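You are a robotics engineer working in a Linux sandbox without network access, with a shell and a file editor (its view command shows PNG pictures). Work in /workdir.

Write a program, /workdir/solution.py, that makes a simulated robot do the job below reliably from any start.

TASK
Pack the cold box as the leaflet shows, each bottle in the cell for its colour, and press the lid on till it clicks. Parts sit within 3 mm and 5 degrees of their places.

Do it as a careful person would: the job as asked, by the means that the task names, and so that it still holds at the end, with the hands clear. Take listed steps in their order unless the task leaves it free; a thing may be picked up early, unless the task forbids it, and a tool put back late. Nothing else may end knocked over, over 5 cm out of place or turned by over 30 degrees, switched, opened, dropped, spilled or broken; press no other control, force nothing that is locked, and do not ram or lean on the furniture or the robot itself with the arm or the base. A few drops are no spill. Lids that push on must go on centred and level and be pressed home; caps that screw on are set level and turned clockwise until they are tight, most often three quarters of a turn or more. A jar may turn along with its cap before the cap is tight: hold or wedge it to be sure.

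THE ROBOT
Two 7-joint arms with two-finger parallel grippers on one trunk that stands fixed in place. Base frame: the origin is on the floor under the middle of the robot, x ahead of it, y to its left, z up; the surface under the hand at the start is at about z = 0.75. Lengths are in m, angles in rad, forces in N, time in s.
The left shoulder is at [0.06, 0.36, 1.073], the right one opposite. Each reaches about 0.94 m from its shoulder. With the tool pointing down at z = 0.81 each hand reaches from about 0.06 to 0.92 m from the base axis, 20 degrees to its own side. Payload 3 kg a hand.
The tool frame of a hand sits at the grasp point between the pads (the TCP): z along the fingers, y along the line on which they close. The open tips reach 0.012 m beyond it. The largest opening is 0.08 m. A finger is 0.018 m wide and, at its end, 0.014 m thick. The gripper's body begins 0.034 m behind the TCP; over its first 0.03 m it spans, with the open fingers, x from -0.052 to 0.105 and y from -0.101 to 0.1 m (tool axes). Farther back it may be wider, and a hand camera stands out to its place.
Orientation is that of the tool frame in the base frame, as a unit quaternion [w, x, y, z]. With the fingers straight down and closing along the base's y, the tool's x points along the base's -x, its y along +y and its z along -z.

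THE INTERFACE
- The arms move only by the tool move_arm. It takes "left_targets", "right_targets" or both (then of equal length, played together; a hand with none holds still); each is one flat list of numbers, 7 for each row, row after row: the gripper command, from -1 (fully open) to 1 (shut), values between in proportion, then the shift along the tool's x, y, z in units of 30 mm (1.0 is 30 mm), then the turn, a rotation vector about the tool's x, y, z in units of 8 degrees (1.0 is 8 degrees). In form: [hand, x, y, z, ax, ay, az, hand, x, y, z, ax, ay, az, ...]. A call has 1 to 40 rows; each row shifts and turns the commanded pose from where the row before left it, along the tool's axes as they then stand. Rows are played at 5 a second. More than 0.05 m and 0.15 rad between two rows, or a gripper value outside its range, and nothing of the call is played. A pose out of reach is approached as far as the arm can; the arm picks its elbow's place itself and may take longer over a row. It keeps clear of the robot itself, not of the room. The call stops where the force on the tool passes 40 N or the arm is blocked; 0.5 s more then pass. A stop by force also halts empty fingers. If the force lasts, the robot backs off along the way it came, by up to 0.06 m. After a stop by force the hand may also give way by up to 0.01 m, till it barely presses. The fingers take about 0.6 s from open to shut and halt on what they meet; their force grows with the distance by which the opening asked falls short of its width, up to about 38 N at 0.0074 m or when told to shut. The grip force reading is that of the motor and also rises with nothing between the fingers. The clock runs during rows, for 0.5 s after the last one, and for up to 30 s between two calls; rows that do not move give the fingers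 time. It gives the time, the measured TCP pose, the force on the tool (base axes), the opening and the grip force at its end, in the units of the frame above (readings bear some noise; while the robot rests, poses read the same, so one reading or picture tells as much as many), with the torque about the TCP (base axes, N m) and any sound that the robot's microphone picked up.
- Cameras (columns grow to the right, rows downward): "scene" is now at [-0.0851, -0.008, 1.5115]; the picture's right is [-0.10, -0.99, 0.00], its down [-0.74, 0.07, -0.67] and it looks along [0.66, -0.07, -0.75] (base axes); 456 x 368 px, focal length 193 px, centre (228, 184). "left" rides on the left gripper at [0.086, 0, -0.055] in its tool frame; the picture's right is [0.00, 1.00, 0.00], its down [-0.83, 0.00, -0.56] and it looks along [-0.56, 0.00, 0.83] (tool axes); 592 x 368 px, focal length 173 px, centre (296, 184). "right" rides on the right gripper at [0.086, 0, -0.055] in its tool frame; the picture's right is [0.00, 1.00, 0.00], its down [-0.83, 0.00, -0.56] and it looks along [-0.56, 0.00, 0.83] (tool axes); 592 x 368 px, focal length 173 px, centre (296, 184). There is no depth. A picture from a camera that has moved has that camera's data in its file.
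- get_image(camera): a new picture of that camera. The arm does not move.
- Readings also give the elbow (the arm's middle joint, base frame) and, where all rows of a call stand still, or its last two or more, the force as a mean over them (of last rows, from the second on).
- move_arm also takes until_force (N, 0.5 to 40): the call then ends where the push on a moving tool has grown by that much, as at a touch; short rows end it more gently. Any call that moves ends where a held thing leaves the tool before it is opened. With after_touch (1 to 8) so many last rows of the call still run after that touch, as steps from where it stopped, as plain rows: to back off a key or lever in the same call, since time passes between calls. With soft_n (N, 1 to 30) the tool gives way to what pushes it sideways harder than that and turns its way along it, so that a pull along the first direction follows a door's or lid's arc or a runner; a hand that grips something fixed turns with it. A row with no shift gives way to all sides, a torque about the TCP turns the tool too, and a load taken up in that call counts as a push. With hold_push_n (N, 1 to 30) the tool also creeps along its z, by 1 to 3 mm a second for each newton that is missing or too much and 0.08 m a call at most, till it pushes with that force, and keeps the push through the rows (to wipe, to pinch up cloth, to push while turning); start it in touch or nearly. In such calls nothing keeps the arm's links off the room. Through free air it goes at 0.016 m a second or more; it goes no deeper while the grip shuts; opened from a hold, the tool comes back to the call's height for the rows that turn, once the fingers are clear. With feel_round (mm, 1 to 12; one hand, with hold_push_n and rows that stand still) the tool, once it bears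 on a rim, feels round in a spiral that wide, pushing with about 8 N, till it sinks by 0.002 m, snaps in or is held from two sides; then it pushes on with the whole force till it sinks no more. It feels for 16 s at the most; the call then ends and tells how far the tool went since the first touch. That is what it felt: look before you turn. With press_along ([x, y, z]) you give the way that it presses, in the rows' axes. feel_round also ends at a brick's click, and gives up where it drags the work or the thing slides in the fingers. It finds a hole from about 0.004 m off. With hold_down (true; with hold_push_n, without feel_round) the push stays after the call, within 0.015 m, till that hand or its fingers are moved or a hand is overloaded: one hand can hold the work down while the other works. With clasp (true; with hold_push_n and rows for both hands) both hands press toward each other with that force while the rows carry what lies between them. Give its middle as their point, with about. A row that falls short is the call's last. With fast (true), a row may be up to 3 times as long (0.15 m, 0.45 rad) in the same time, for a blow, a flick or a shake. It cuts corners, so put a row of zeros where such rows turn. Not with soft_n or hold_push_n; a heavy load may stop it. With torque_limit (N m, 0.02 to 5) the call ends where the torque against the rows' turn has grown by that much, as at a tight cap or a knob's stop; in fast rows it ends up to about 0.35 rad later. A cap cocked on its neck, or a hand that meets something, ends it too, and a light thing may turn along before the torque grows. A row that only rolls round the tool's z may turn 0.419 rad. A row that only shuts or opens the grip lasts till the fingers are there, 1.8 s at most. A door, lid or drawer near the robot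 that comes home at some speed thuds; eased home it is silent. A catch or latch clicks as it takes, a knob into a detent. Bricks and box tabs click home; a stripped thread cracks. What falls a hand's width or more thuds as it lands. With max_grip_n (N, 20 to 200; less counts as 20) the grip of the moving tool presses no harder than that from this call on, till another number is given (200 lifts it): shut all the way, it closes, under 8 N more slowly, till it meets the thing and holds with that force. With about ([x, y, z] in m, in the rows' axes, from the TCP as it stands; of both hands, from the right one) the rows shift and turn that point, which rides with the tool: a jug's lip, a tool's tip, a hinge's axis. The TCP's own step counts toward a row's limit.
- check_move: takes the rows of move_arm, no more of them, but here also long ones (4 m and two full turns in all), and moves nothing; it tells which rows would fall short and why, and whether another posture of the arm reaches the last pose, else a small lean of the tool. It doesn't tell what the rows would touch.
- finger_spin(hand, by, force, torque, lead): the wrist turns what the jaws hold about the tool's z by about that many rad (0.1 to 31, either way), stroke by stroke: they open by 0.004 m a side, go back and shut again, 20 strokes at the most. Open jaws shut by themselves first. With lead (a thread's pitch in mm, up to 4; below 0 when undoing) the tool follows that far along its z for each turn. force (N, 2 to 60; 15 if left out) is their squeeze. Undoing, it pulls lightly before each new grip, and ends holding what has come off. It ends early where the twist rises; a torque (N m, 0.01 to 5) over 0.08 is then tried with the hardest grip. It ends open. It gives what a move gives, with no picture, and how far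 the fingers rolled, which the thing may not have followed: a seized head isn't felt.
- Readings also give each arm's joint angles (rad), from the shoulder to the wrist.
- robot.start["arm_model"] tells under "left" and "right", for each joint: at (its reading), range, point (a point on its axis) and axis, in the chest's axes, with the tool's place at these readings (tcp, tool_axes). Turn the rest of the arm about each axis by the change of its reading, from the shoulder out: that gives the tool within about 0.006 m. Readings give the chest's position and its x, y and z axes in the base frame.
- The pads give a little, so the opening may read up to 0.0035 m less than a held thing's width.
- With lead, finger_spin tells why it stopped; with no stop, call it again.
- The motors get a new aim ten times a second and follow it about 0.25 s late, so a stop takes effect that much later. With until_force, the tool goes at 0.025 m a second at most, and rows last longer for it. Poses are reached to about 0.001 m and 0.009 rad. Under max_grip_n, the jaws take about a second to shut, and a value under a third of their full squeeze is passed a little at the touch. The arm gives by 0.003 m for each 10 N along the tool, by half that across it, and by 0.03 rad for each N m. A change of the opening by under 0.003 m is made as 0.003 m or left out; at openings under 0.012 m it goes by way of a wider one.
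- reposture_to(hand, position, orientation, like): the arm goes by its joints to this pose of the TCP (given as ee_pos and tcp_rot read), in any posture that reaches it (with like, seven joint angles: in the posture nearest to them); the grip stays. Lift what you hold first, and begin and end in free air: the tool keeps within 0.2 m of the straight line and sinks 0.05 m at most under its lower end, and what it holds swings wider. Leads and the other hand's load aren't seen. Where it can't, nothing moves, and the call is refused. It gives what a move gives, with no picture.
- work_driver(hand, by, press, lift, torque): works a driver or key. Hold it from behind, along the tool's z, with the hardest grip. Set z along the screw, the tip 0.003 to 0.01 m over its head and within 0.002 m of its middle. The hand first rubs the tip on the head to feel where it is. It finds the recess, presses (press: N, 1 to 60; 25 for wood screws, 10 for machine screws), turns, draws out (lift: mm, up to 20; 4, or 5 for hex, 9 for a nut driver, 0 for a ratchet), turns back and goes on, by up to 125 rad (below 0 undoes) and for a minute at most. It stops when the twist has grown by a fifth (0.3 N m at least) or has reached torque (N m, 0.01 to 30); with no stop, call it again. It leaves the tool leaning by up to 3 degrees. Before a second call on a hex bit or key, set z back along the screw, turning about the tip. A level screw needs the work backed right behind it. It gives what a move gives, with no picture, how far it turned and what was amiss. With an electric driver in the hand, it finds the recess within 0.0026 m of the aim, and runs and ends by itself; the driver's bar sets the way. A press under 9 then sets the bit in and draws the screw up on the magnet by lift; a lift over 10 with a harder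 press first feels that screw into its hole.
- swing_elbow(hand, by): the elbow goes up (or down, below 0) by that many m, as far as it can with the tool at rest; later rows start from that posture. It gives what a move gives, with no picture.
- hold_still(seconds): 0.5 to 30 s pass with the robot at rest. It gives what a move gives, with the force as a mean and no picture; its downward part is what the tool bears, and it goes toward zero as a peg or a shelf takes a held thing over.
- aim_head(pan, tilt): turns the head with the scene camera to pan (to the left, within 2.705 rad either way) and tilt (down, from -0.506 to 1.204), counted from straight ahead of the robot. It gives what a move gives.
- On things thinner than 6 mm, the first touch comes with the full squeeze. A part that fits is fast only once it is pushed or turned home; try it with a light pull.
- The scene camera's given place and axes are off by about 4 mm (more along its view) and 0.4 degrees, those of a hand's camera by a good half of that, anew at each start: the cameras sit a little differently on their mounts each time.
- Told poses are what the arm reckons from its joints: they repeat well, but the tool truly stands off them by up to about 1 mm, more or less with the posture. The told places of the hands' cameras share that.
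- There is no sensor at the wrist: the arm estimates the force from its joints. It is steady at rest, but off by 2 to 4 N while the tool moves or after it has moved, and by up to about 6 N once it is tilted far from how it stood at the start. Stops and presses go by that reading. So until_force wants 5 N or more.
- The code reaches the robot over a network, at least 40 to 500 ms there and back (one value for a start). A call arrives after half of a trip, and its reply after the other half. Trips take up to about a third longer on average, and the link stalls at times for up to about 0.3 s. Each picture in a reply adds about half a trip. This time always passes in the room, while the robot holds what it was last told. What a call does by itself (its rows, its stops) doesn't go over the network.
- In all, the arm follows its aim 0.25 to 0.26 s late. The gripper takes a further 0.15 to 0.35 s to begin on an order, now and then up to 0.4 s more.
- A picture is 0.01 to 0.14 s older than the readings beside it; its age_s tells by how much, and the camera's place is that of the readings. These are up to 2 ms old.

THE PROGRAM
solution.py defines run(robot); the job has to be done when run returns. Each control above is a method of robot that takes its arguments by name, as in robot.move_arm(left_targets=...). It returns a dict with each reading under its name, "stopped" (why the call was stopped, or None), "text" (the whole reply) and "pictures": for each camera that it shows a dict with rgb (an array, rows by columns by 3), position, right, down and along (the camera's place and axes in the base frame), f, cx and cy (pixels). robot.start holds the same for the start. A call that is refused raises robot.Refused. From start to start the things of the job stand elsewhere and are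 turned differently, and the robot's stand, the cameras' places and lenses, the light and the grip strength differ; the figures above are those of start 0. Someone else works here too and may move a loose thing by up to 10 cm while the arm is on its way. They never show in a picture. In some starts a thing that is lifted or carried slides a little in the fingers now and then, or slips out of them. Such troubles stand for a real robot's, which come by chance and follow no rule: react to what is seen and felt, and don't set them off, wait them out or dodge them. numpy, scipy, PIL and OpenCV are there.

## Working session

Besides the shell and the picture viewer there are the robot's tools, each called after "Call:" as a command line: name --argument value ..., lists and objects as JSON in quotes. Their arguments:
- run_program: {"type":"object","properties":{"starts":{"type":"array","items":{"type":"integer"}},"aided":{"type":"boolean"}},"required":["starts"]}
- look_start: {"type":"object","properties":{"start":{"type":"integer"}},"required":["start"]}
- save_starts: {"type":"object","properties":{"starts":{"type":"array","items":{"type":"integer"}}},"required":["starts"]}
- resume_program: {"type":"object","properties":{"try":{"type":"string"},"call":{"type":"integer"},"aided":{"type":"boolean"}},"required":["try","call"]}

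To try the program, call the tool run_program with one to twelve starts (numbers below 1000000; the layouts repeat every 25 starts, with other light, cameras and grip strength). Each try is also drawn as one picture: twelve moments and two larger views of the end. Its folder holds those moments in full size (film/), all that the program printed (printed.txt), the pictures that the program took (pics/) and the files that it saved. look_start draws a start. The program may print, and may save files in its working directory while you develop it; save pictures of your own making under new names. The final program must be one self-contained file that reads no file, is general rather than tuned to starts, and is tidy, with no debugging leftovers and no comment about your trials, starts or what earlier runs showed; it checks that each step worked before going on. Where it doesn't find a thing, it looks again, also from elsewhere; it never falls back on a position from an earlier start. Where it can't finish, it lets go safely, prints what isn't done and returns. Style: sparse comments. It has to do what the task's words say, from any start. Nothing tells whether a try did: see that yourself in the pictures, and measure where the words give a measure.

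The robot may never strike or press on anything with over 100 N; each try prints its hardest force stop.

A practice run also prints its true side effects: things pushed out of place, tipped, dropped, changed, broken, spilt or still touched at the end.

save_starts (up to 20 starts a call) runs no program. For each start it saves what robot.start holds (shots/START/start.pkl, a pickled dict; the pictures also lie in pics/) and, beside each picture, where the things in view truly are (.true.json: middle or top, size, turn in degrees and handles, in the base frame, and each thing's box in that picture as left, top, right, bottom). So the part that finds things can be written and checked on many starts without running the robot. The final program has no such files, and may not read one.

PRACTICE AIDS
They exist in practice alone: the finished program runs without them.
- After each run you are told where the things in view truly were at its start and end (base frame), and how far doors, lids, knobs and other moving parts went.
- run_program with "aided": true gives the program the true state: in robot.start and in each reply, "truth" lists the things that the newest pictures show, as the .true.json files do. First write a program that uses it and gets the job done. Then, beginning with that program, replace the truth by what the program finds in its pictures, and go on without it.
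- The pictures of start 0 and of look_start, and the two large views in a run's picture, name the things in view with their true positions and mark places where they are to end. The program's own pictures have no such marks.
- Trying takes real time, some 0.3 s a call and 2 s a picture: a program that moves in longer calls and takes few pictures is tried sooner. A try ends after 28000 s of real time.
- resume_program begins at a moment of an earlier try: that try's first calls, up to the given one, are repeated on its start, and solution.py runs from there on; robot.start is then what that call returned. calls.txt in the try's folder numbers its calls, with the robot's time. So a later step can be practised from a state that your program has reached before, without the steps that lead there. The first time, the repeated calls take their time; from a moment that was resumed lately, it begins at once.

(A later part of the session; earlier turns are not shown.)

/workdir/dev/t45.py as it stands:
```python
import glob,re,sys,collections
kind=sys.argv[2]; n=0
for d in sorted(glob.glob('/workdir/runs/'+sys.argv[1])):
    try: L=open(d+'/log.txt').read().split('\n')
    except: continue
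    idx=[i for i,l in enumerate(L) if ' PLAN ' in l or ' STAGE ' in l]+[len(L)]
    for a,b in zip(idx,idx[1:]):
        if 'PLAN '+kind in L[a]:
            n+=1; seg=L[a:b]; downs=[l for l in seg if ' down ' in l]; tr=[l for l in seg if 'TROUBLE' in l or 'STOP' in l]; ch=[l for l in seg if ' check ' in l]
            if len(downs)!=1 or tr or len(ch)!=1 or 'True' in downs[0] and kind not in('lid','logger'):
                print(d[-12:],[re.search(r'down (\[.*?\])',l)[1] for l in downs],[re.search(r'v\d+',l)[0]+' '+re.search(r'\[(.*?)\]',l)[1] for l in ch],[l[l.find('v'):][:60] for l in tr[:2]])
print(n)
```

Call:
run_program --starts '[135,136,137,138,139,140,141,142,143,144,145,146]'

```text
start 135: the program ran to its end; ended at 768 s after 390 calls; force stops 0; side effects: none; picture: runs/061_start135/film.png
truly, at the start (base frame, m): long divider middle [0.521, 0.18, 0.787], turned -90.0 degrees; short divider middle [0.465, 0.245, 0.787], turned -90.0 degrees; short divider middle [0.465, 0.115, 0.787], turned -90.0 degrees; ice pack middle [0.498, -0.085, 0.802], turned -90.0 degrees; ice pack middle [0.498, -0.165, 0.802], turned -90.0 degrees; pink yoghurt bottle middle [0.686, -0.125, 0.805], turned -90.0 degrees; yellow yoghurt bottle middle [0.455, -0.319, 0.771], turned -179.0 degrees; green yoghurt bottle middle [0.608, -0.05, 0.805], turned -90.0 degrees; yellow yoghurt bottle middle [0.686, -0.05, 0.805], turned -90.0 degrees; green yoghurt bottle middle [0.701, -0.33, 0.796], turned 42.0 degrees; pink yoghurt bottle middle [0.661, -0.209, 0.805], turned -179.0 degrees; temperature logger middle [0.508, 0.005, 0.803], turned -90.0 degrees; cold box lid middle [0.639, 0.458, 0.795], turned 104.0 degrees; cold box middle [0.645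, 0.15, 0.801], turned -90.0 degrees; packing board middle [0.583, 0.15, 0.767], turned -90.0 degrees; cold box leaflet middle [0.861, -0.201, 0.883], turned -89.0 degrees
truly, at the end (base frame, m): cold box lid middle [0.646, 0.151, 0.869], turned 90.0 degrees
Trying again: the left hand did not get through (stopped in row 5 (left hand): the held thing left the tool; the commanded pose is now the measured one).
Trying again: the yellow bottle did not come up.
Trying again: the yellow bottle did not come up.
The box is packed and shut.

start 136: the program ran to its end; ended at 622 s after 308 calls; force stops 1, the hardest at 42 N; side effects: none; picture: runs/061_start136/film.png
truly, at the start (base frame, m): long divider middle [0.708, 0.112, 0.787], turned -135.0 degrees; short divider middle [0.714, 0.198, 0.787], turned -135.0 degrees; short divider middle [0.622, 0.106, 0.787], turned -135.0 degrees; ice pack middle [0.504, -0.059, 0.802], turned -135.0 degrees; ice pack middle [0.448, -0.115, 0.802], turned -135.0 degrees; pink yoghurt bottle middle [0.605, -0.247, 0.805], turned -172.0 degrees; yellow yoghurt bottle middle [0.366, -0.137, 0.805], turned -17.0 degrees; green yoghurt bottle middle [0.6, -0.126, 0.805], turned -33.0 degrees; yellow yoghurt bottle middle [0.662, -0.167, 0.805], turned -135.0 degrees; green yoghurt bottle middle [0.532, -0.353, 0.796], turned -70.0 degrees; pink yoghurt bottle middle [0.566, -0.18, 0.805], turned 130.0 degrees; temperature logger middle [0.575, -0.002, 0.803], turned -135.0 degrees; cold box lid middle [0.955, 0.274, 0.795], turned 66.0 degrees; cold box leaflet middle [0.694, -0.408, 0.883], turned -135.0 degrees; packing board middle [0.73, 0.047, 0.767], turned -135.0 degrees; cold box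 middle [0.774, 0.004, 0.801], turned -135.0 degrees
truly, at the end (base frame, m): cold box lid middle [0.775, 0.003, 0.869], turned 45.0 degrees; cold box leaflet middle [0.694, -0.408, 0.883], turned -135.0 degrees
The box is packed and shut.

start 137: the program ran to its end; ended at 508 s after 284 calls; force stops 0; side effects: none; picture: runs/061_start137/film.png
truly, at the start (base frame, m): long divider middle [0.672, 0.218, 0.787], turned -135.0 degrees; short divider middle [0.679, 0.304, 0.787], turned -135.0 degrees; short divider middle [0.587, 0.212, 0.787], turned -135.0 degrees; ice pack middle [0.469, 0.047, 0.802], turned -135.0 degrees; ice pack middle [0.412, -0.009, 0.802], turned -135.0 degrees; pink yoghurt bottle middle [0.601, -0.139, 0.805], turned 2.0 degrees; yellow yoghurt bottle middle [0.435, -0.117, 0.805], turned -62.0 degrees; green yoghurt bottle middle [0.525, -0.055, 0.805], turned -27.0 degrees; yellow yoghurt bottle middle [0.642, -0.062, 0.805], turned 12.0 degrees; green yoghurt bottle middle [0.515, -0.186, 0.805], turned -103.0 degrees; pink yoghurt bottle middle [0.353, -0.029, 0.805], turned 143.0 degrees; temperature logger middle [0.54, 0.104, 0.803], turned -135.0 degrees; cold box lid middle [0.909, 0.378, 0.795], turned -33.0 degrees; cold box leaflet middle [0.656, -0.3, 0.883], turned -135.0 degrees; cold box middle [0.739, 0.11, 0.801], turned -135.0 degrees; packing board middle [0.695, 0.153, 0.767], turned -135.0 degrees
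truly, at the end (base frame, m): cold box lid middle [0.74, 0.11, 0.869], turned 45.0 degrees
The box is packed and shut.

start 138: the program ran to its end; ended at 667 s after 336 calls; force stops 0; side effects: none; picture: runs/061_start138/film.png
truly, at the start (base frame, m): long divider middle [0.708, 0.042, 0.787], turned -135.0 degrees; short divider middle [0.714, 0.127, 0.787], turned -135.0 degrees; short divider middle [0.622, 0.035, 0.787], turned -135.0 degrees; ice pack middle [0.504, -0.129, 0.802], turned -135.0 degrees; ice pack middle [0.448, -0.186, 0.802], turned -135.0 degrees; pink yoghurt bottle middle [0.609, -0.291, 0.805], turned -135.0 degrees; yellow yoghurt bottle middle [0.472, -0.308, 0.805], turned 32.0 degrees; green yoghurt bottle middle [0.602, -0.147, 0.805], turned 59.0 degrees; yellow yoghurt bottle middle [0.694, -0.245, 0.805], turned -88.0 degrees; green yoghurt bottle middle [0.605, -0.435, 0.789], turned 19.0 degrees; pink yoghurt bottle middle [0.569, -0.223, 0.805], turned -158.0 degrees; temperature logger middle [0.575, -0.073, 0.803], turned -135.0 degrees; cold box lid middle [0.89, 0.25, 0.795], turned 44.0 degrees; cold box leaflet middle [0.709, -0.499, 0.883], turned -136.0 degrees; cold box middle [0.774, -0.067, 0.801], turned -135.0 degrees
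truly, at the end (base frame, m): ice pack middle [0.699, -0.141, 0.818], turned -135.0 degrees; ice pack middle [0.849, 0.011, 0.818], turned 45.0 degrees; pink yoghurt bottle middle [0.828, -0.047, 0.821], turned 150.0 degrees; yellow yoghurt bottle middle [0.793, -0.013, 0.821], turned 62.0 degrees; green yoghurt bottle middle [0.758, -0.12, 0.821], turned 59.0 degrees; yellow yoghurt bottle middle [0.795, -0.083, 0.821], turned -88.0 degrees; green yoghurt bottle middle [0.758, -0.047, 0.821], turned 122.0 degrees; pink yoghurt bottle middle [0.721, -0.084, 0.821], turned -172.0 degrees; temperature logger middle [0.695, -0.109, 0.819], turned -119.0 degrees; cold box lid middle [0.775, -0.066, 0.869], turned 45.0 degrees; cold box leaflet middle [0.709, -0.499, 0.883], turned -136.0 degrees
The box is packed and shut.

start 139: the program ran to its end; ended at 663 s after 339 calls; force stops 0; side effects: none; picture: runs/061_start139/film.png
truly, at the start (base frame, m): long divider middle [0.708, 0.042, 0.787], turned -135.0 degrees; short divider middle [0.714, 0.127, 0.787], turned -135.0 degrees; short divider middle [0.622, 0.035, 0.787], turned -135.0 degrees; ice pack middle [0.504, -0.129, 0.802], turned -135.0 degrees; ice pack middle [0.448, -0.186, 0.802], turned -135.0 degrees; pink yoghurt bottle middle [0.609, -0.291, 0.805], turned -135.0 degrees; yellow yoghurt bottle middle [0.389, -0.338, 0.771], turned -45.0 degrees; green yoghurt bottle middle [0.615, -0.17, 0.805], turned -99.0 degrees; yellow yoghurt bottle middle [0.682, -0.228, 0.805], turned -132.0 degrees; green yoghurt bottle middle [0.54, -0.37, 0.805], turned 138.0 degrees; pink yoghurt bottle middle [0.509, -0.253, 0.805], turned 126.0 degrees; temperature logger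 middle [0.575, -0.073, 0.803], turned -135.0 degrees; cold box lid middle [0.948, 0.178, 0.795], turned -12.0 degrees; cold box leaflet middle [0.724, -0.51, 0.883], turned -137.0 degrees; packing board middle [0.73, -0.023, 0.767], turned -135.0 degrees; cold box middle [0.774, -0.067, 0.801], turned -135.0 degrees
truly, at the end (base frame, m): ice pack middle [0.85, 0.011, 0.818], turned 45.0 degrees; ice pack middle [0.699, -0.14, 0.818], turned -135.0 degrees; pink yoghurt bottle middle [0.829, -0.048, 0.821], turned 150.0 degrees; yellow yoghurt bottle middle [0.792, -0.012, 0.821], turned -19.0 degrees; green yoghurt bottle middle [0.758, -0.119, 0.821], turned -103.0 degrees; yellow yoghurt bottle middle [0.794, -0.083, 0.821], turned -132.0 degrees; green yoghurt bottle middle [0.756, -0.047, 0.821], turned 153.0 degrees; pink yoghurt bottle middle [0.722, -0.084, 0.821], turned 111.0 degrees; cold box lid middle [0.774, -0.066, 0.869], turned 45.0 degrees; cold box leaflet middle [0.724, -0.51, 0.883], turned -137.0 degrees
Trying again: the green bottle did not come up.
The box is packed and shut.

start 140: the program ran to its end; ended at 641 s after 324 calls; force stops 0; side effects: none; picture: runs/061_start140/film.png
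truly, at the start (base frame, m): long divider middle [0.672, 0.148, 0.787], turned -135.0 degrees; short divider middle [0.679, 0.233, 0.787], turned -135.0 degrees; short divider middle [0.587, 0.141, 0.787], turned -135.0 degrees; ice pack middle [0.469, -0.023, 0.802], turned -135.0 degrees; ice pack middle [0.412, -0.08, 0.802], turned -135.0 degrees; pink yoghurt bottle middle [0.573, -0.185, 0.805], turned -135.0 degrees; yellow yoghurt bottle middle [0.514, -0.118, 0.805], turned 167.0 degrees; green yoghurt bottle middle [0.494, 0.062, 0.805], turned -148.0 degrees; yellow yoghurt bottle middle [0.626, -0.132, 0.805], turned -135.0 degrees; green yoghurt bottle middle [0.456, -0.336, 0.796], turned 100.0 degrees; pink yoghurt bottle middle [0.287, -0.154, 0.771], turned -43.0 degrees; temperature logger middle [0.54, 0.033, 0.803], turned -135.0 degrees; cold box lid middle [0.902, 0.288, 0.795], turned -7.0 degrees; cold box leaflet middle [0.655, -0.372, 0.883], turned -133.0 degrees; packing board middle [0.695, 0.083, 0.767], turned -135.0 degrees; cold box middle [0.739, 0.039, 0.801], turned -135.0 degrees
truly, at the end (base frame, m): cold box lid middle [0.74, 0.038, 0.869], turned 45.0 degrees; cold box leaflet middle [0.655, -0.372, 0.883], turned -133.0 degrees
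Trying again: the right hand did not get through (stopped in row 4 (right hand): the held thing left the tool; the commanded pose is now the measured one).
The box is packed and shut.

start 141: the program ran to its end; ended at 579 s after 293 calls; force stops 0; side effects: none; picture: runs/061_start141/film.png
truly, at the start (base frame, m): long divider middle [0.371, 0.53, 0.787], turned -90.0 degrees; short divider middle [0.315, 0.595, 0.787], turned -90.0 degrees; short divider middle [0.315, 0.465, 0.787], turned -90.0 degrees; ice pack middle [0.348, 0.265, 0.802], turned -90.0 degrees; ice pack middle [0.348, 0.185, 0.802], turned -90.0 degrees; pink yoghurt bottle middle [0.625, 0.234, 0.79], turned 163.0 degrees; yellow yoghurt bottle middle [0.44, 0.048, 0.771], turned 1.0 degrees; green yoghurt bottle middle [0.398, 0.313, 0.805], turned -89.0 degrees; yellow yoghurt bottle middle [0.575, 0.319, 0.805], turned -11.0 degrees; green yoghurt bottle middle [0.568, 0.12, 0.805], turned -178.0 degrees; pink yoghurt bottle middle [0.501, 0.232, 0.805], turned -14.0 degrees; temperature logger middle [0.358, 0.355, 0.803], turned -90.0 degrees; cold box lid middle [0.449, 0.812, 0.795], turned -70.0 degrees; cold box middle [0.495, 0.5, 0.801], turned -90.0 degrees; cold box leaflet middle [0.742, 0.147, 0.883], turned -90.0 degrees; packing board middle [0.433, 0.5, 0.767], turned -90.0 degrees
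truly, at the end (base frame, m): cold box lid middle [0.495, 0.499, 0.869], turned -90.0 degrees; cold box middle [0.495, 0.499, 0.801], turned -90.0 degrees; packing board middle [0.433, 0.5, 0.767], turned -90.0 degrees; woven sack middle [0.791, 0.605, 1.122]
The box is packed and shut.

start 142: the program ran to its end; ended at 669 s after 296 calls; force stops 0; side effects: none; picture: runs/061_start142/film.png
truly, at the start (base frame, m): long divider middle [0.708, 0.183, 0.787], turned -135.0 degrees; short divider middle [0.714, 0.269, 0.787], turned -135.0 degrees; short divider middle [0.622, 0.177, 0.787], turned -135.0 degrees; ice pack middle [0.504, 0.012, 0.802], turned -135.0 degrees; ice pack middle [0.448, -0.044, 0.802], turned -135.0 degrees; pink yoghurt bottle middle [0.491, -0.285, 0.796], turned -63.0 degrees; yellow yoghurt bottle middle [0.542, -0.095, 0.805], turned 141.0 degrees; green yoghurt bottle middle [0.532, 0.114, 0.805], turned -33.0 degrees; yellow yoghurt bottle middle [0.632, -0.259, 0.797], turned -131.0 degrees; green yoghurt bottle middle [0.556, -0.202, 0.805], turned -135.0 degrees; pink yoghurt bottle middle [0.4, -0.071, 0.805], turned 176.0 degrees; temperature logger middle [0.575, 0.069, 0.803], turned -135.0 degrees; cold box lid middle [0.901, 0.381, 0.795], turned -138.0 degrees; cold box leaflet middle [0.694, -0.338, 0.883], turned -135.0 degrees; cold box middle [0.774, 0.074, 0.801], turned -135.0 degrees; woven sack middle [1.058, -0.061, 1.122]
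truly, at the end (base frame, m): cold box lid middle [0.775, 0.074, 0.869], turned -135.0 degrees
The box is packed and shut.

start 143: the program ran to its end; ended at 687 s after 313 calls; force stops 0; side effects: none; picture: runs/061_start143/film.png
truly, at the start (base frame, m): long divider middle [0.672, 0.077, 0.787], turned -135.0 degrees; short divider middle [0.679, 0.163, 0.787], turned -135.0 degrees; short divider middle [0.587, 0.071, 0.787], turned -135.0 degrees; ice pack middle [0.469, -0.094, 0.802], turned -135.0 degrees; ice pack middle [0.412, -0.151, 0.802], turned -135.0 degrees; pink yoghurt bottle middle [0.617, -0.241, 0.805], turned -47.0 degrees; yellow yoghurt bottle middle [0.373, -0.326, 0.771], turned 131.0 degrees; green yoghurt bottle middle [0.337, -0.163, 0.805], turned 110.0 degrees; yellow yoghurt bottle middle [0.652, -0.191, 0.805], turned -39.0 degrees; green yoghurt bottle middle [0.566, -0.314, 0.805], turned 111.0 degrees; pink yoghurt bottle middle [0.518, -0.2, 0.805], turned -135.0 degrees; temperature logger middle [0.54, -0.037, 0.803], turned -135.0 degrees; cold box lid middle [0.947, 0.267, 0.795], turned 147.0 degrees; cold box leaflet middle [0.659, -0.444, 0.883], turned -135.0 degrees; packing board middle [0.695, 0.012, 0.767], turned -135.0 degrees; cold box middle [0.739, -0.032, 0.801], turned -135.0 degrees
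truly, at the end (base frame, m): cold box lid middle [0.74, -0.031, 0.869], turned -135.0 degrees; cold box leaflet middle [0.659, -0.444, 0.883], turned -135.0 degrees
The box is packed and shut.

start 144: the program ran to its end; ended at 742 s after 354 calls; force stops 0; side effects: none; picture: runs/061_start144/film.png
truly, at the start (base frame, m): long divider middle [0.672, 0.148, 0.787], turned -135.0 degrees; short divider middle [0.679, 0.233, 0.787], turned -135.0 degrees; short divider middle [0.587, 0.142, 0.787], turned -135.0 degrees; ice pack middle [0.469, -0.023, 0.802], turned -135.0 degrees; ice pack middle [0.412, -0.08, 0.802], turned -135.0 degrees; pink yoghurt bottle middle [0.573, -0.184, 0.805], turned -135.0 degrees; yellow yoghurt bottle middle [0.402, -0.27, 0.771], turned -42.0 degrees; green yoghurt bottle middle [0.495, 0.081, 0.805], turned -150.0 degrees; yellow yoghurt bottle middle [0.627, -0.131, 0.805], turned -135.0 degrees; green yoghurt bottle middle [0.52, -0.237, 0.805], turned -135.0 degrees; pink yoghurt bottle middle [0.385, -0.158, 0.805], turned 121.0 degrees; temperature logger middle [0.54, 0.033, 0.803], turned -135.0 degrees; cold box lid middle [0.964, 0.33, 0.795], turned -62.0 degrees; cold box leaflet middle [0.678, -0.396, 0.883], turned -133.0 degrees; packing board middle [0.695, 0.083, 0.767], turned -135.0 degrees; cold box middle [0.739, 0.039, 0.801], turned -135.0 degrees
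truly, at the end (base frame, m): cold box lid middle [0.74, 0.039, 0.869], turned 45.0 degrees; cold box leaflet middle [0.678, -0.396, 0.883], turned -133.0 degrees
Trying again: the yellow bottle did not come up.
The box is packed and shut.

start 145: the program ran to its end; ended at 765 s after 337 calls; force stops 0; side effects: none; picture: runs/061_start145/film.png
truly, at the start (base frame, m): long divider middle [0.708, 0.042, 0.787], turned -135.0 degrees; short divider middle [0.714, 0.127, 0.787], turned -135.0 degrees; short divider middle [0.622, 0.035, 0.787], turned -135.0 degrees; ice pack middle [0.504, -0.129, 0.802], turned -135.0 degrees; ice pack middle [0.448, -0.186, 0.802], turned -135.0 degrees; pink yoghurt bottle middle [0.609, -0.291, 0.805], turned -135.0 degrees; yellow yoghurt bottle middle [0.517, -0.298, 0.805], turned 48.0 degrees; green yoghurt bottle middle [0.439, -0.264, 0.805], turned 132.0 degrees; yellow yoghurt bottle middle [0.726, -0.3, 0.795], turned 153.0 degrees; green yoghurt bottle middle [0.537, -0.378, 0.805], turned -35.0 degrees; pink yoghurt bottle middle [0.321, -0.256, 0.771], turned -45.0 degrees; temperature logger middle [0.575, -0.073, 0.803], turned -135.0 degrees; cold box lid middle [0.949, 0.229, 0.795], turned -124.0 degrees; cold box leaflet middle [0.695, -0.479, 0.883], turned -135.0 degrees; packing board middle [0.73, -0.023, 0.767], turned -135.0 degrees; cold box middle [0.774, -0.067, 0.801], turned -135.0 degrees
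truly, at the end (base frame, m): cold box lid middle [0.774, -0.066, 0.869], turned 45.0 degrees; cold box leaflet middle [0.697, -0.48, 0.883], turned -135.0 degrees
The box is packed and shut.

start 146: the program ran to its end; ended at 630 s after 319 calls; force stops 0; side effects: none; picture: runs/061_start146/film.png
truly, at the start (base frame, m): long divider middle [0.371, 0.53, 0.787], turned -90.0 degrees; short divider middle [0.315, 0.595, 0.787], turned -90.0 degrees; short divider middle [0.315, 0.465, 0.787], turned -90.0 degrees; ice pack middle [0.348, 0.265, 0.802], turned -90.0 degrees; ice pack middle [0.348, 0.185, 0.802], turned -90.0 degrees; pink yoghurt bottle middle [0.605, 0.342, 0.796], turned 85.0 degrees; yellow yoghurt bottle middle [0.418, 0.125, 0.805], turned -55.0 degrees; green yoghurt bottle middle [0.445, 0.294, 0.805], turned -118.0 degrees; yellow yoghurt bottle middle [0.536, 0.3, 0.805], turned -90.0 degrees; green yoghurt bottle middle [0.554, 0.12, 0.805], turned -12.0 degrees; pink yoghurt bottle middle [0.486, 0.222, 0.805], turned -78.0 degrees; temperature logger middle [0.358, 0.355, 0.803], turned -90.0 degrees; cold box lid middle [0.392, 0.818, 0.795], turned -65.0 degrees; cold box leaflet middle [0.742, 0.148, 0.883], turned -91.0 degrees; cold box middle [0.495, 0.5, 0.801], turned -90.0 degrees; packing board middle [0.433, 0.5, 0.767], turned -90.0 degrees
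truly, at the end (base frame, m): cold box lid middle [0.496, 0.501, 0.869], turned -90.0 degrees; cold box middle [0.496, 0.501, 0.801], turned -90.0 degrees; packing board middle [0.433, 0.5, 0.767], turned -90.0 degrees; woven sack middle [0.791, 0.605, 1.122]
Trying again: the left hand did not get through (stopped in row 4 (left hand): the held thing left the tool; the commanded pose is now the measured one).
Trying again: no free way for the pink bottle.
The box is packed and shut.
```

```bash
cd /workdir/dev; python chk.py '061_*'; grep -H "STOP\|press\|TROUBLE" ../runs/061_start1{36,46}/log.txt ../runs/056_start12{7,8}/log.txt | cut -c8-230; python t45.py '06[1]*' short | tail; python t45.py '06[1]*' long | tail
```

```text
/061_start136/log.txt:609.0 #302 v78 STOP stopped in row 28 (left hand): the force on the tool passed its limit at 42 N (the readings are from after the stop); the commanded pose is now the measured one
/061_start136/log.txt:609.0 #302 v78 press [-5.2 5.0 3.4] snap
/061_start146/log.txt:390.7 #187 v50 STOP stopped in row 4 (left hand): the held thing left the tool; the commanded pose is now the measured one
/061_start146/log.txt:390.7 #187 v50 TROUBLE the left hand did not get through (stopped in row 4 (left hand): the held thing left the tool; the commanded pose is now the measured one)
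/061_start146/log.txt:495.6 #250 v69 TROUBLE no free way for the pink bottle
/061_start146/log.txt:620.4 #313 v86 press [0.6 0.8 1.4] snap
/056_start127/log.txt:570.0 #297 v81 STOP stopped in row 24 (left hand): the force on the tool passed its limit at 44 N (the readings are from after the stop); the commanded pose is now the measured one
/056_start127/log.txt:570.0 #297 v81 press [-4.3 0.4 1.4] snap
/056_start128/log.txt:628.6 #295 v76 STOP stopped in row 22 (left hand): the force on the tool passed its limit at 42 N (the readings are from after the stop); the commanded pose is now the measured one
/056_start128/log.txt:628.6 #295 v76 press [-5.7 3.8 5.1] snap
24
061_start138 ['[-0.5 0.4 38.2]', '[-0.3 0.8 44.6]', '[0.0 -0.3 29.0]'] ['v22 0.5 0.1 0.8 4.6 0.3 -1.1'] []
12
```

View /workdir/runs/061_start138/film.png

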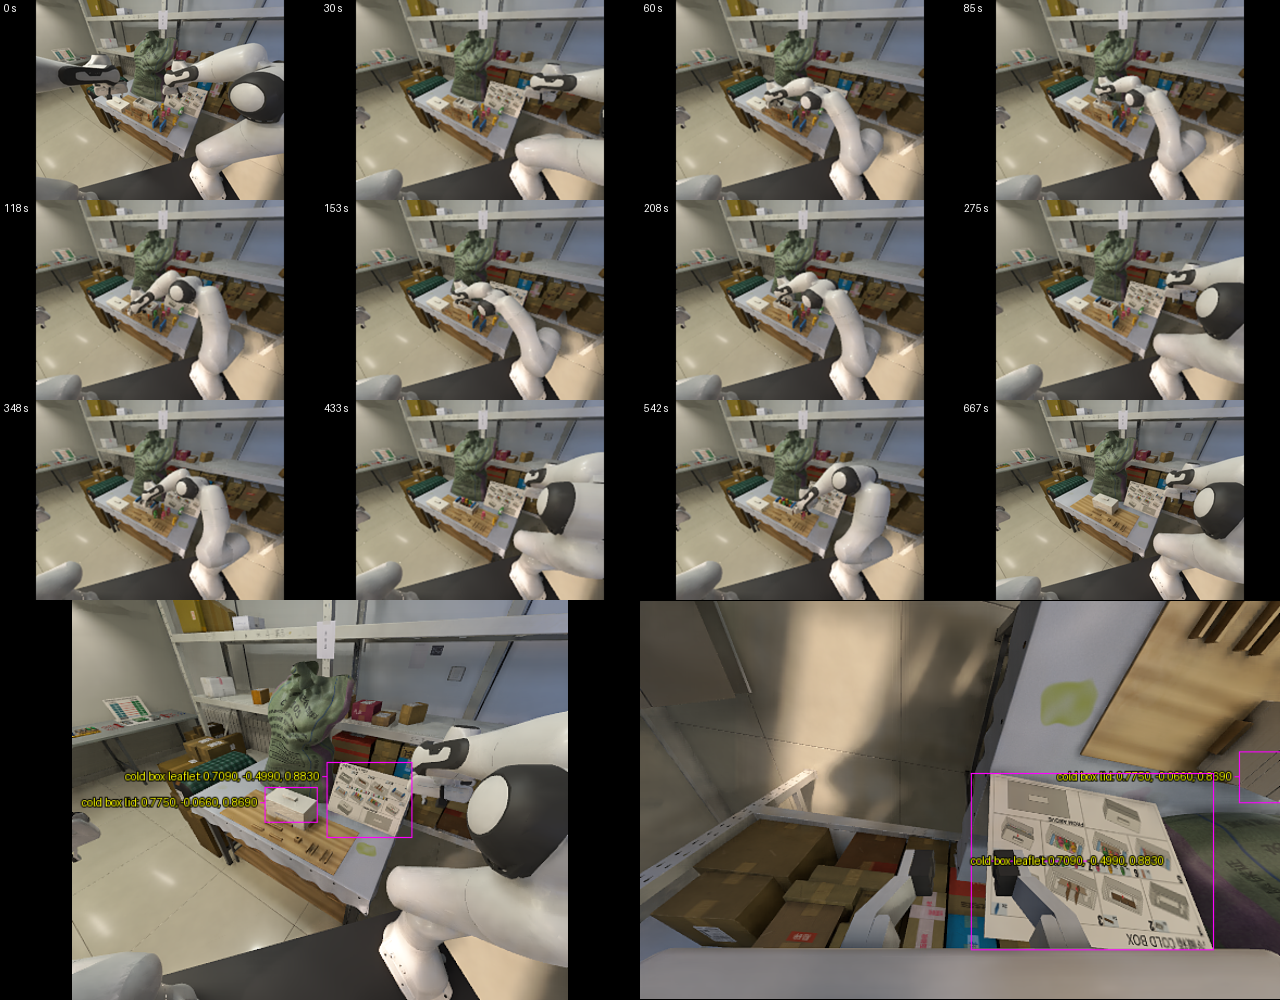

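View /workdir/v/a.png

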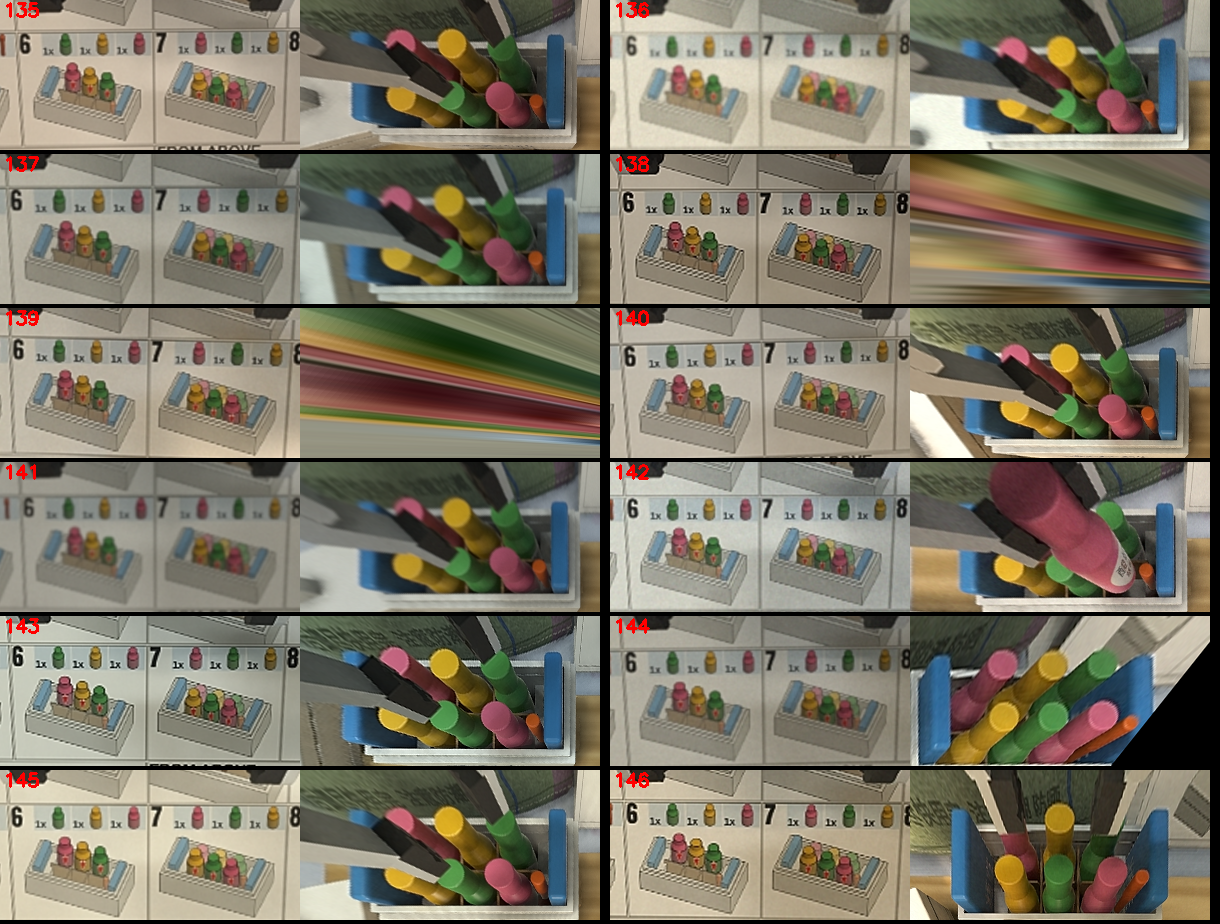

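```bash
cd /workdir/dev; sed -n '/390.7/,/^53/p' ../runs/061_start146/log.txt | grep -v "steady\|hop" | cut -c1-180 | head -50; cat chk.py
```

```text
390.7 #187 v50 STOP stopped in row 4 (left hand): the held thing left the tool; the commanded pose is now the measured one
390.7 #187 v50 TROUBLE the left hand did not get through (stopped in row 4 (left hand): the held thing left the tool; the commanded pose is now the measured one)
415.6 #205 v57 bottle green 0.806 0.91 [369.6 67.9 45.4] 0.397
415.6 #205 v57 bottle pink 0.787 0.896 [156.9 111.3 36.7] 0.335
415.6 #205 v57 bottle yellow 0.759 0.879 [374.2 -76.0 45.7] 0.264
415.6 #205 v57 bottle green 0.666 0.859 [205.4 -48.9 46.0] 0.528
415.6 #205 v57 PLAN green bottle left [0.0 0.0 86.5] lean 0 skew 60 drop 0 cost 0.016 from [369.5 67.6 -0.6] tilt 0.397 to [50.2 25.9 16.1]
419.9 #207 v58 refit green bottle [85.2] 110 [-0.1 0.3 0.1 -5.9 3.6 -0.0] 55.9 55.4 1
425.5 #210 v58 shut 29.3 30.8 [-0.2 0.2 86.0]
431.4 #213 v59 gauge 0.82 101 [0.1 0.4 0.6 -1.3 22.4 -0.0] 44.8 far 45.3 [0.1 0.4 0.6 -1.3 23.0 -0.0] 29.3
432.7 #215 v60 gauge 0.816 101 [-0.0 0.4 0.5 -1.8 15.4 -0.0] 45.1 far 45.3 [-0.0 0.4 0.5 -1.8 15.4 -0.0] 29.3
439.1 #217 v60 down [-0.4 0.4 -0.3] [-0.8 0.7 2.9] False
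443.2 #220 v61 check green bottle 0.849 91 [0.3 -0.3 0.4 -5.8 20.7 -0.0] [0.8 0.4 1.3 4.1 11.0 10.0] 1
443.2 #220 v61 PLAN yellow bottle left [0.0 0.0 86.5] lean -12 skew 60 drop 0 cost 0.125 from [374.2 -75.8 -0.3] tilt 0.264 to [-51.9 -26.2 16.2]
447.0 #222 v62 refit yellow bottle [88.4] 102 [-0.3 -0.0 0.1 -7.9 5.8 0.0] 57.9 57.8 1
452.9 #225 v62 shut 29.3 30.6 [-0.2 -0.2 85.9]
458.8 #228 v63 gauge 0.839 87 [1.3 0.0 -1.0 -0.2 7.7 -0.0] 44.9 far 44.3 [0.7 0.1 0.1 -0.7 32.9 -0.1] 29.3
460.1 #230 v64 gauge 0.822 86 [0.9 0.0 -0.6 -0.6 7.3 0.0] 43.5 far 43.4 [0.5 0.0 0.3 -0.6 33.2 -0.1] 29.3
466.7 #232 v64 down [0.7 -0.4 -0.2] [0.5 0.3 -0.2] True
469.9 #235 v65 check yellow bottle 0.833 86 [0.4 -0.9 1.0 -4.9 9.3 -0.0] [0.8 0.4 1.9 4.6 12.2 10.0] 1
469.9 #235 v65 PLAN green bottle left [0.0 0.0 86.5] lean -12 skew 75 drop 0 cost 0.213 from [205.8 -48.7 0.0] tilt 0.528 to [-0.3 -26.1 16.1]
473.0 #237 v66 refit green bottle [87.9] 104 [0.1 -0.6 0.0 -8.4 0.7 0.0] 56.6 56.3 1
478.8 #240 v66 shut 29.3 31.4 [0.4 -0.5 87.2]
484.4 #243 v67 gauge 0.825 92 [-0.8 0.2 -2.0 1.1 10.4 -0.1] 45.8 far 46.4 [0.3 0.2 -3.1 1.1 14.7 -0.0] 28.9
485.8 #245 v68 gauge 0.829 92 [-0.6 0.1 -2.2 2.0 13.2 0.0] 45.6 far 46.9 [0.4 0.1 -3.2 1.7 16.7 -0.0] 28.9
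492.4 #247 v68 down [0.2 -0.4 1.0] [1.6 0.7 0.6] True
495.6 #250 v69 check green bottle 0.853 80 [0.4 -0.6 3.2 -0.5 17.1 0.0] [0.8 0.4 1.9 5.0 12.2 10.0] 1
495.6 #250 v69 PLAN pink bottle left [0.0 0.0 86.5] lean -24 skew 0 drop 0 cost 0.989 from [157.1 111.1 -9.3] tilt 0.335 to [50.5 -25.9 15.9]
495.6 #250 v69 TROUBLE no free way for the pink bottle
522.5 #265 v76 bottle pink 0.781 0.91 [157.6 110.5 36.6] 0.47
522.5 #265 v76 PLAN pink bottle left [0.0 0.0 86.5] lean 12 skew 90 drop 0 cost 1.1 from [157.9 110.3 -9.4] tilt 0.47 to [50.5 -25.9 15.9]
528.3 #267 v77 refit pink bottle [86.9] 118 [-0.5 0.6 -0.2 -6.9 1.3 -0.0] 61.5 61.2 1
535.0 #270 v77 shut 29.3 31.7 [0.4 -0.1 86.0]
"""check sheet: leaflet steps beside the packed box (rectified, box frame)"""
from lab import *
rows=[]
for d in sorted(glob.glob('/workdir/runs/'+sys.argv[1]), key=lambda s:(s.split('_start')[0],int(s.split('start')[1]))):
    n=int(d.split('start')[1]); B=true_box(n); T=truth(n)
    lf=[x for x in T if 'leaflet' in x['name']]
    P=[]
    for j in sorted(glob.glob(d+'/pics/*.json'), key=lambda s:int(s.split('/')[-1].split('_')[0])):
        if 'scene' in j or 'true' in j: continue
        p=json.load(open(j)); p['file']=j[:-5]+'.png'; P.append(p)
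    def rect(p,pts):
        R=np.c_[p['right'],p['down'],p['along']]; q=(pts-p['position'])@R
        u=(p['cx']+p['f']*q[...,0]/np.maximum(q[...,2],.01)-.5).astype(np.float32); v=(p['cy']+p['f']*q[...,1]/np.maximum(q[...,2],.01)-.5).astype(np.float32)
        return cv2.remap(cv2.imread(p['file']),u,v,cv2.INTER_CUBIC)
    c=np.array(lf[0]['centre']) if lf else carry(B,(.35,.25,.12))
    L=flat(c[0],c[1],.75,yaw_of(B))@SLANT
    p=min(P[2:22],key=lambda p:np.linalg.norm(np.array(p['position'])+.2*np.array(p['along'])-c)+.5*np.linalg.norm(np.array(p['position'])-c))
    x,y=np.meshgrid(np.arange(-.12,.12,.0008),np.arange(.045,-.075,-.0008)); a=rect(p,carry(L,np.stack([x,y,0*x],-1)))
    x,y=np.meshgrid(np.arange(-.15,.15,.001),np.arange(.075,-.075,-.001)); pts=carry(B,np.stack([x,y,0*x+.108],-1))
    def score(im):
        h=cv2.cvtColor(im,cv2.COLOR_BGR2HSV); s=[h[int(75-r*26)-6:int(75-r*26)+6,int(150+k*51)-6:int(150+k*51)+6,1].mean() for r in(1,-1) for k in(-1,0,1)]
        return min(s)+.1*np.mean(s)
    ims=[rect(p,pts) for p in P[-40:]]; good=[i for i in ims if score(i)>85]; b=good[-1] if good else max(ims,key=score)
    im=np.hstack([a[:150,:300],b[:150,:300]]); cv2.putText(im,str(n),(3,16),0,.6,(0,0,255),2); rows.append(np.pad(im,((0,4),(0,10),(0,0))))
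while len(rows)%2: rows.append(rows[0]*0)
cv2.imwrite('/workdir/v/a.png',np.vstack([np.hstack(rows[i:i+2]) for i in range(0,len(rows),2)]))
```

```bash
cd /workdir/dev; sed -n '/^class Fit/,/^def best_fit/p' p3_see.py; sed -n '/^def fit_bottle/,/^def /p' p5_find.py; cat ../start0/pics/000_scene.json | head -40; ls ../start0 ../start0/pics ../shots/0/pics; grep -l "   true" ../runs/*/log.txt
```

```text
class Fit:
    """Fits a shape's pose to the edges in some views, from a guess and its spread (in the shape's axes).

    Given the pose as each view alone shows it (apart), it also fits the mount of the views' camera.
    """

    def __init__(self, shape, guess, spread, views, others=(), jitter=0.0004, apart=None, pivot=None):
        self.shape, self.guess, self.views, self.apart = shape, guess, views, apart
        self.pivot = shape.middle if pivot is None else pivot
        self.others = solid(others)
        sigma = [*spread, *(MOUNT_SPREAD if apart else [0] * 6)]
        for view in views:
            known = view.camera.known or apart
            sigma += [jitter] * 3 + [2 * jitter] * 3 if known else MOUNT_SPREAD
        sigma = np.array(sigma + [shape.stoutness]) + 1e-7
        self.x = np.zeros(len(sigma))
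        if apart:
            self.x[12:-1] = np.ravel([untwist(inv(v.told) @ guess @ inv(T) @ v.eye) for v, T in zip(views, apart)])
        else:
            self.search(sigma)
        for reach in (2.5, 2, 1.5, 1.5):
            H, g, hits = np.diag(sigma ** -2), -self.x / sigma ** 2, dict.fromkeys(views, np.zeros((2, 0)))
            for view, pixels, normals, J in self.samples():
                offset, strength = view.find_edges(pixels, normals, reach, self.shape.greys)
                weight = ramp(strength, 2, 14) / (1 + (offset / (0.3 * reach)) ** 2) / 0.6 ** 2
                H += J.T @ (J * weight[:, None])
                g += J.T @ (weight * offset)
                hits[view] = np.array([ramp(strength, 2.5, 6), worth(strength)]) * ramp(np.abs(offset), 1.0, 0.6)
            self.x += np.linalg.solve(H, g)
        self.at, self.moved, self.mount = self.placed(), self.x[:6], twist(self.x[6:12])
        self.doubt = np.sqrt(np.diag(np.linalg.inv(H)))[:6]
        self.matches = [found.sum() / (len(found) + 5) for found, _ in hits.values()]
        hits = np.hstack([np.zeros((2, 0)), *hits.values()])
        self.count = hits.shape[1]
        self.match = hits[0].sum() / (self.count + 5)
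        self.merit = hits[1].sum() - 0.3 * self.count - 0.5 * np.sum((self.moved / sigma[:6]) ** 2)

    def placed(self):
        centre = pose(self.pivot)
        return self.guess @ centre @ twist(self.x[:6]) @ inv(centre)

    def samples(self):
        """For each view: edge pixels, their normals, and how the unknowns move them along these."""
        at = self.placed()
        for k, view in enumerate(self.views):
            own = slice(12 + 6 * k, 18 + 6 * k)
            eye = (view.told if self.apart else view.eye) @ twist(self.x[6:12] + self.x[own])
            points, pixels, normals = visible_edges(view, eye, self.shape, at, self.others)
            if len(points) > 3:
                local = inv(eye) @ at
                seen = carry(local, points)
                a = np.c_[normals, -(normals * seen[:, :2]).sum(1) / seen[:, 2]] * view.f / seen[:, 2:]
                J = np.zeros((len(points), len(self.x)))
                J[:, :3] = a @ (inv(eye) @ self.guess)[:3, :3]
                J[:, 3:6] = np.cross(points - self.pivot, a @ local[:3, :3])
                J[:, 6:12] = J[:, own] = -np.c_[a, np.cross(seen, a)]
                J[:, -1] = (a @ local[:3, :3] * self.shape.outward(points)).sum(1)
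                yield view, pixels + self.x[-1] * J[:, -1:] * normals, normals, J

    def search(self, sigma):
        samples = list(self.samples())
        if samples:
            effects = np.vstack([J for *_, J in samples]) * sigma
            reach = int(np.clip(3 * np.percentile(np.linalg.norm(effects, axis=1), 80), 4, 30))
            slopes = [view.slopes(pixels, normals, reach, self.shape.greys) for view, pixels, normals, _ in samples]
            edges = np.vstack([peak * worth(slope[:, 1:-1]) for slope, peak in slopes])
            thin = len(edges) // 300 + 1
            self.x += sigma * best_shift(edges[::thin], effects[::thin])


def best_fit(shape, guesses, spread, views, others=(), **options):
def fit_bottle(guess, board, views, things, spread):
    """Fits a loose bottle, which stands on the board or the table unless it clearly lies or leans on something."""
    shape = SHAPES['bottle']
    if tilt_of(guess) > 0.15:
        fit = Fit(shape, guess, (spread, spread, spread, 25 * spread, 25 * spread, 0), views, things)
        if tilt_of(fit.at) > 0.2:
            room = gaps(carry(fit.at, shape.hull), solid(things))
            unsteady = max(abs(room[shape.hull[:, 2] < 0.03].min()), abs(room[shape.hull[:, 2] > 0.045].min()))
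            dev('   steady', unsteady * 1e3, fit.match, fit.merit, np.degrees(tilt_of(fit.at)))  #DEV
            fit.merit -= 0.2 * fit.count * ramp(unsteady, 0.004, 0.014)
            fit.at = levelled(fit.at)
            return fit
        guess = fit.at
    x, y, _ = carry(inv(board.at), carry(guess, shape.middle))
    standing = board.at @ flat(x, y, support(board, guess[:3, 3]))
    return Fit(shape, standing, (spread, spread, 0.001, 0.01, 0.01, 0), views, things)


def silhouette_search(shape, middle, views, masks, things):
{"position": [-0.0851, -0.008, 1.5115], "right": [-0.1001, -0.995, 0.0], "down": [-0.743, 0.0748, -0.6651], "along": [0.6618, -0.0666, -0.7467], "f": 192.8, "cx": 228.0, "cy": 184.0, "age_s": 0.109}../shots/0/pics:
000_left.json
000_left.png
000_left.true.json
000_right.json
000_right.png
000_right.true.json
000_scene.json
000_scene.png
000_scene.true.json

../start0:
pics

../start0/pics:
000_left.json
000_left.png
000_right.json
000_right.png
000_scene.json
000_scene.png
../runs/013_start10/log.txt
../runs/013_start11/log.txt
../runs/013_start12/log.txt
../runs/013_start14/log.txt
../runs/013_start3/log.txt
../runs/013_start7/log.txt
../runs/015_start25/log.txt
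../runs/015_start29/log.txt
../runs/015_start31/log.txt
../runs/015_start33/log.txt
../runs/015_start34/log.txt
../runs/015_start39/log.txt
../runs/016_start26/log.txt
../runs/016_start30/log.txt
../runs/020_start27/log.txt
../runs/020_start30/log.txt
../runs/020_start36/log.txt
../runs/021_start25/log.txt
../runs/021_start26/log.txt
../runs/021_start29/log.txt
../runs/021_start31/log.txt
../runs/021_start33/log.txt
../runs/021_start34/log.txt
../runs/021_start35/log.txt
../runs/021_start39/log.txt
../runs/025_start26/log.txt
../runs/025_start27/log.txt
../runs/025_start28/log.txt
../runs/025_start29/log.txt
../runs/025_start30/log.txt
../runs/025_start31/log.txt
../runs/025_start32/log.txt
../runs/025_start33/log.txt
../runs/025_start35/log.txt
../runs/025_start36/log.txt
../runs/025_start38/log.txt
../runs/025_start39/log.txt
../runs/031_start33/log.txt
../runs/032_start36/log.txt
../runs/033_start25/log.txt
../runs/033_start27/log.txt
../runs/033_start28/log.txt
../runs/033_start29/log.txt
../runs/033_start32/log.txt
../runs/033_start33/log.txt
../runs/033_start34/log.txt
../runs/033_start35/log.txt
../runs/033_start36/log.txt
../runs/033_start37/log.txt
../runs/033_start38/log.txt
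../runs/033_start39/log.txt
../runs/034_start33/log.txt
../runs/035_start33/log.txt
../runs/036_start50/log.txt
../runs/036_start51/log.txt
../runs/036_start52/log.txt
../runs/036_start54/log.txt
../runs/036_start55/log.txt
../runs/036_start56/log.txt
../runs/036_start57/log.txt
../runs/036_start60/log.txt
../runs/036_start61/log.txt
../runs/036_start62/log.txt
../runs/038_start85/log.txt
../runs/039_start83/log.txt
../runs/040_start89/log.txt
../runs/041_start89/log.txt
```

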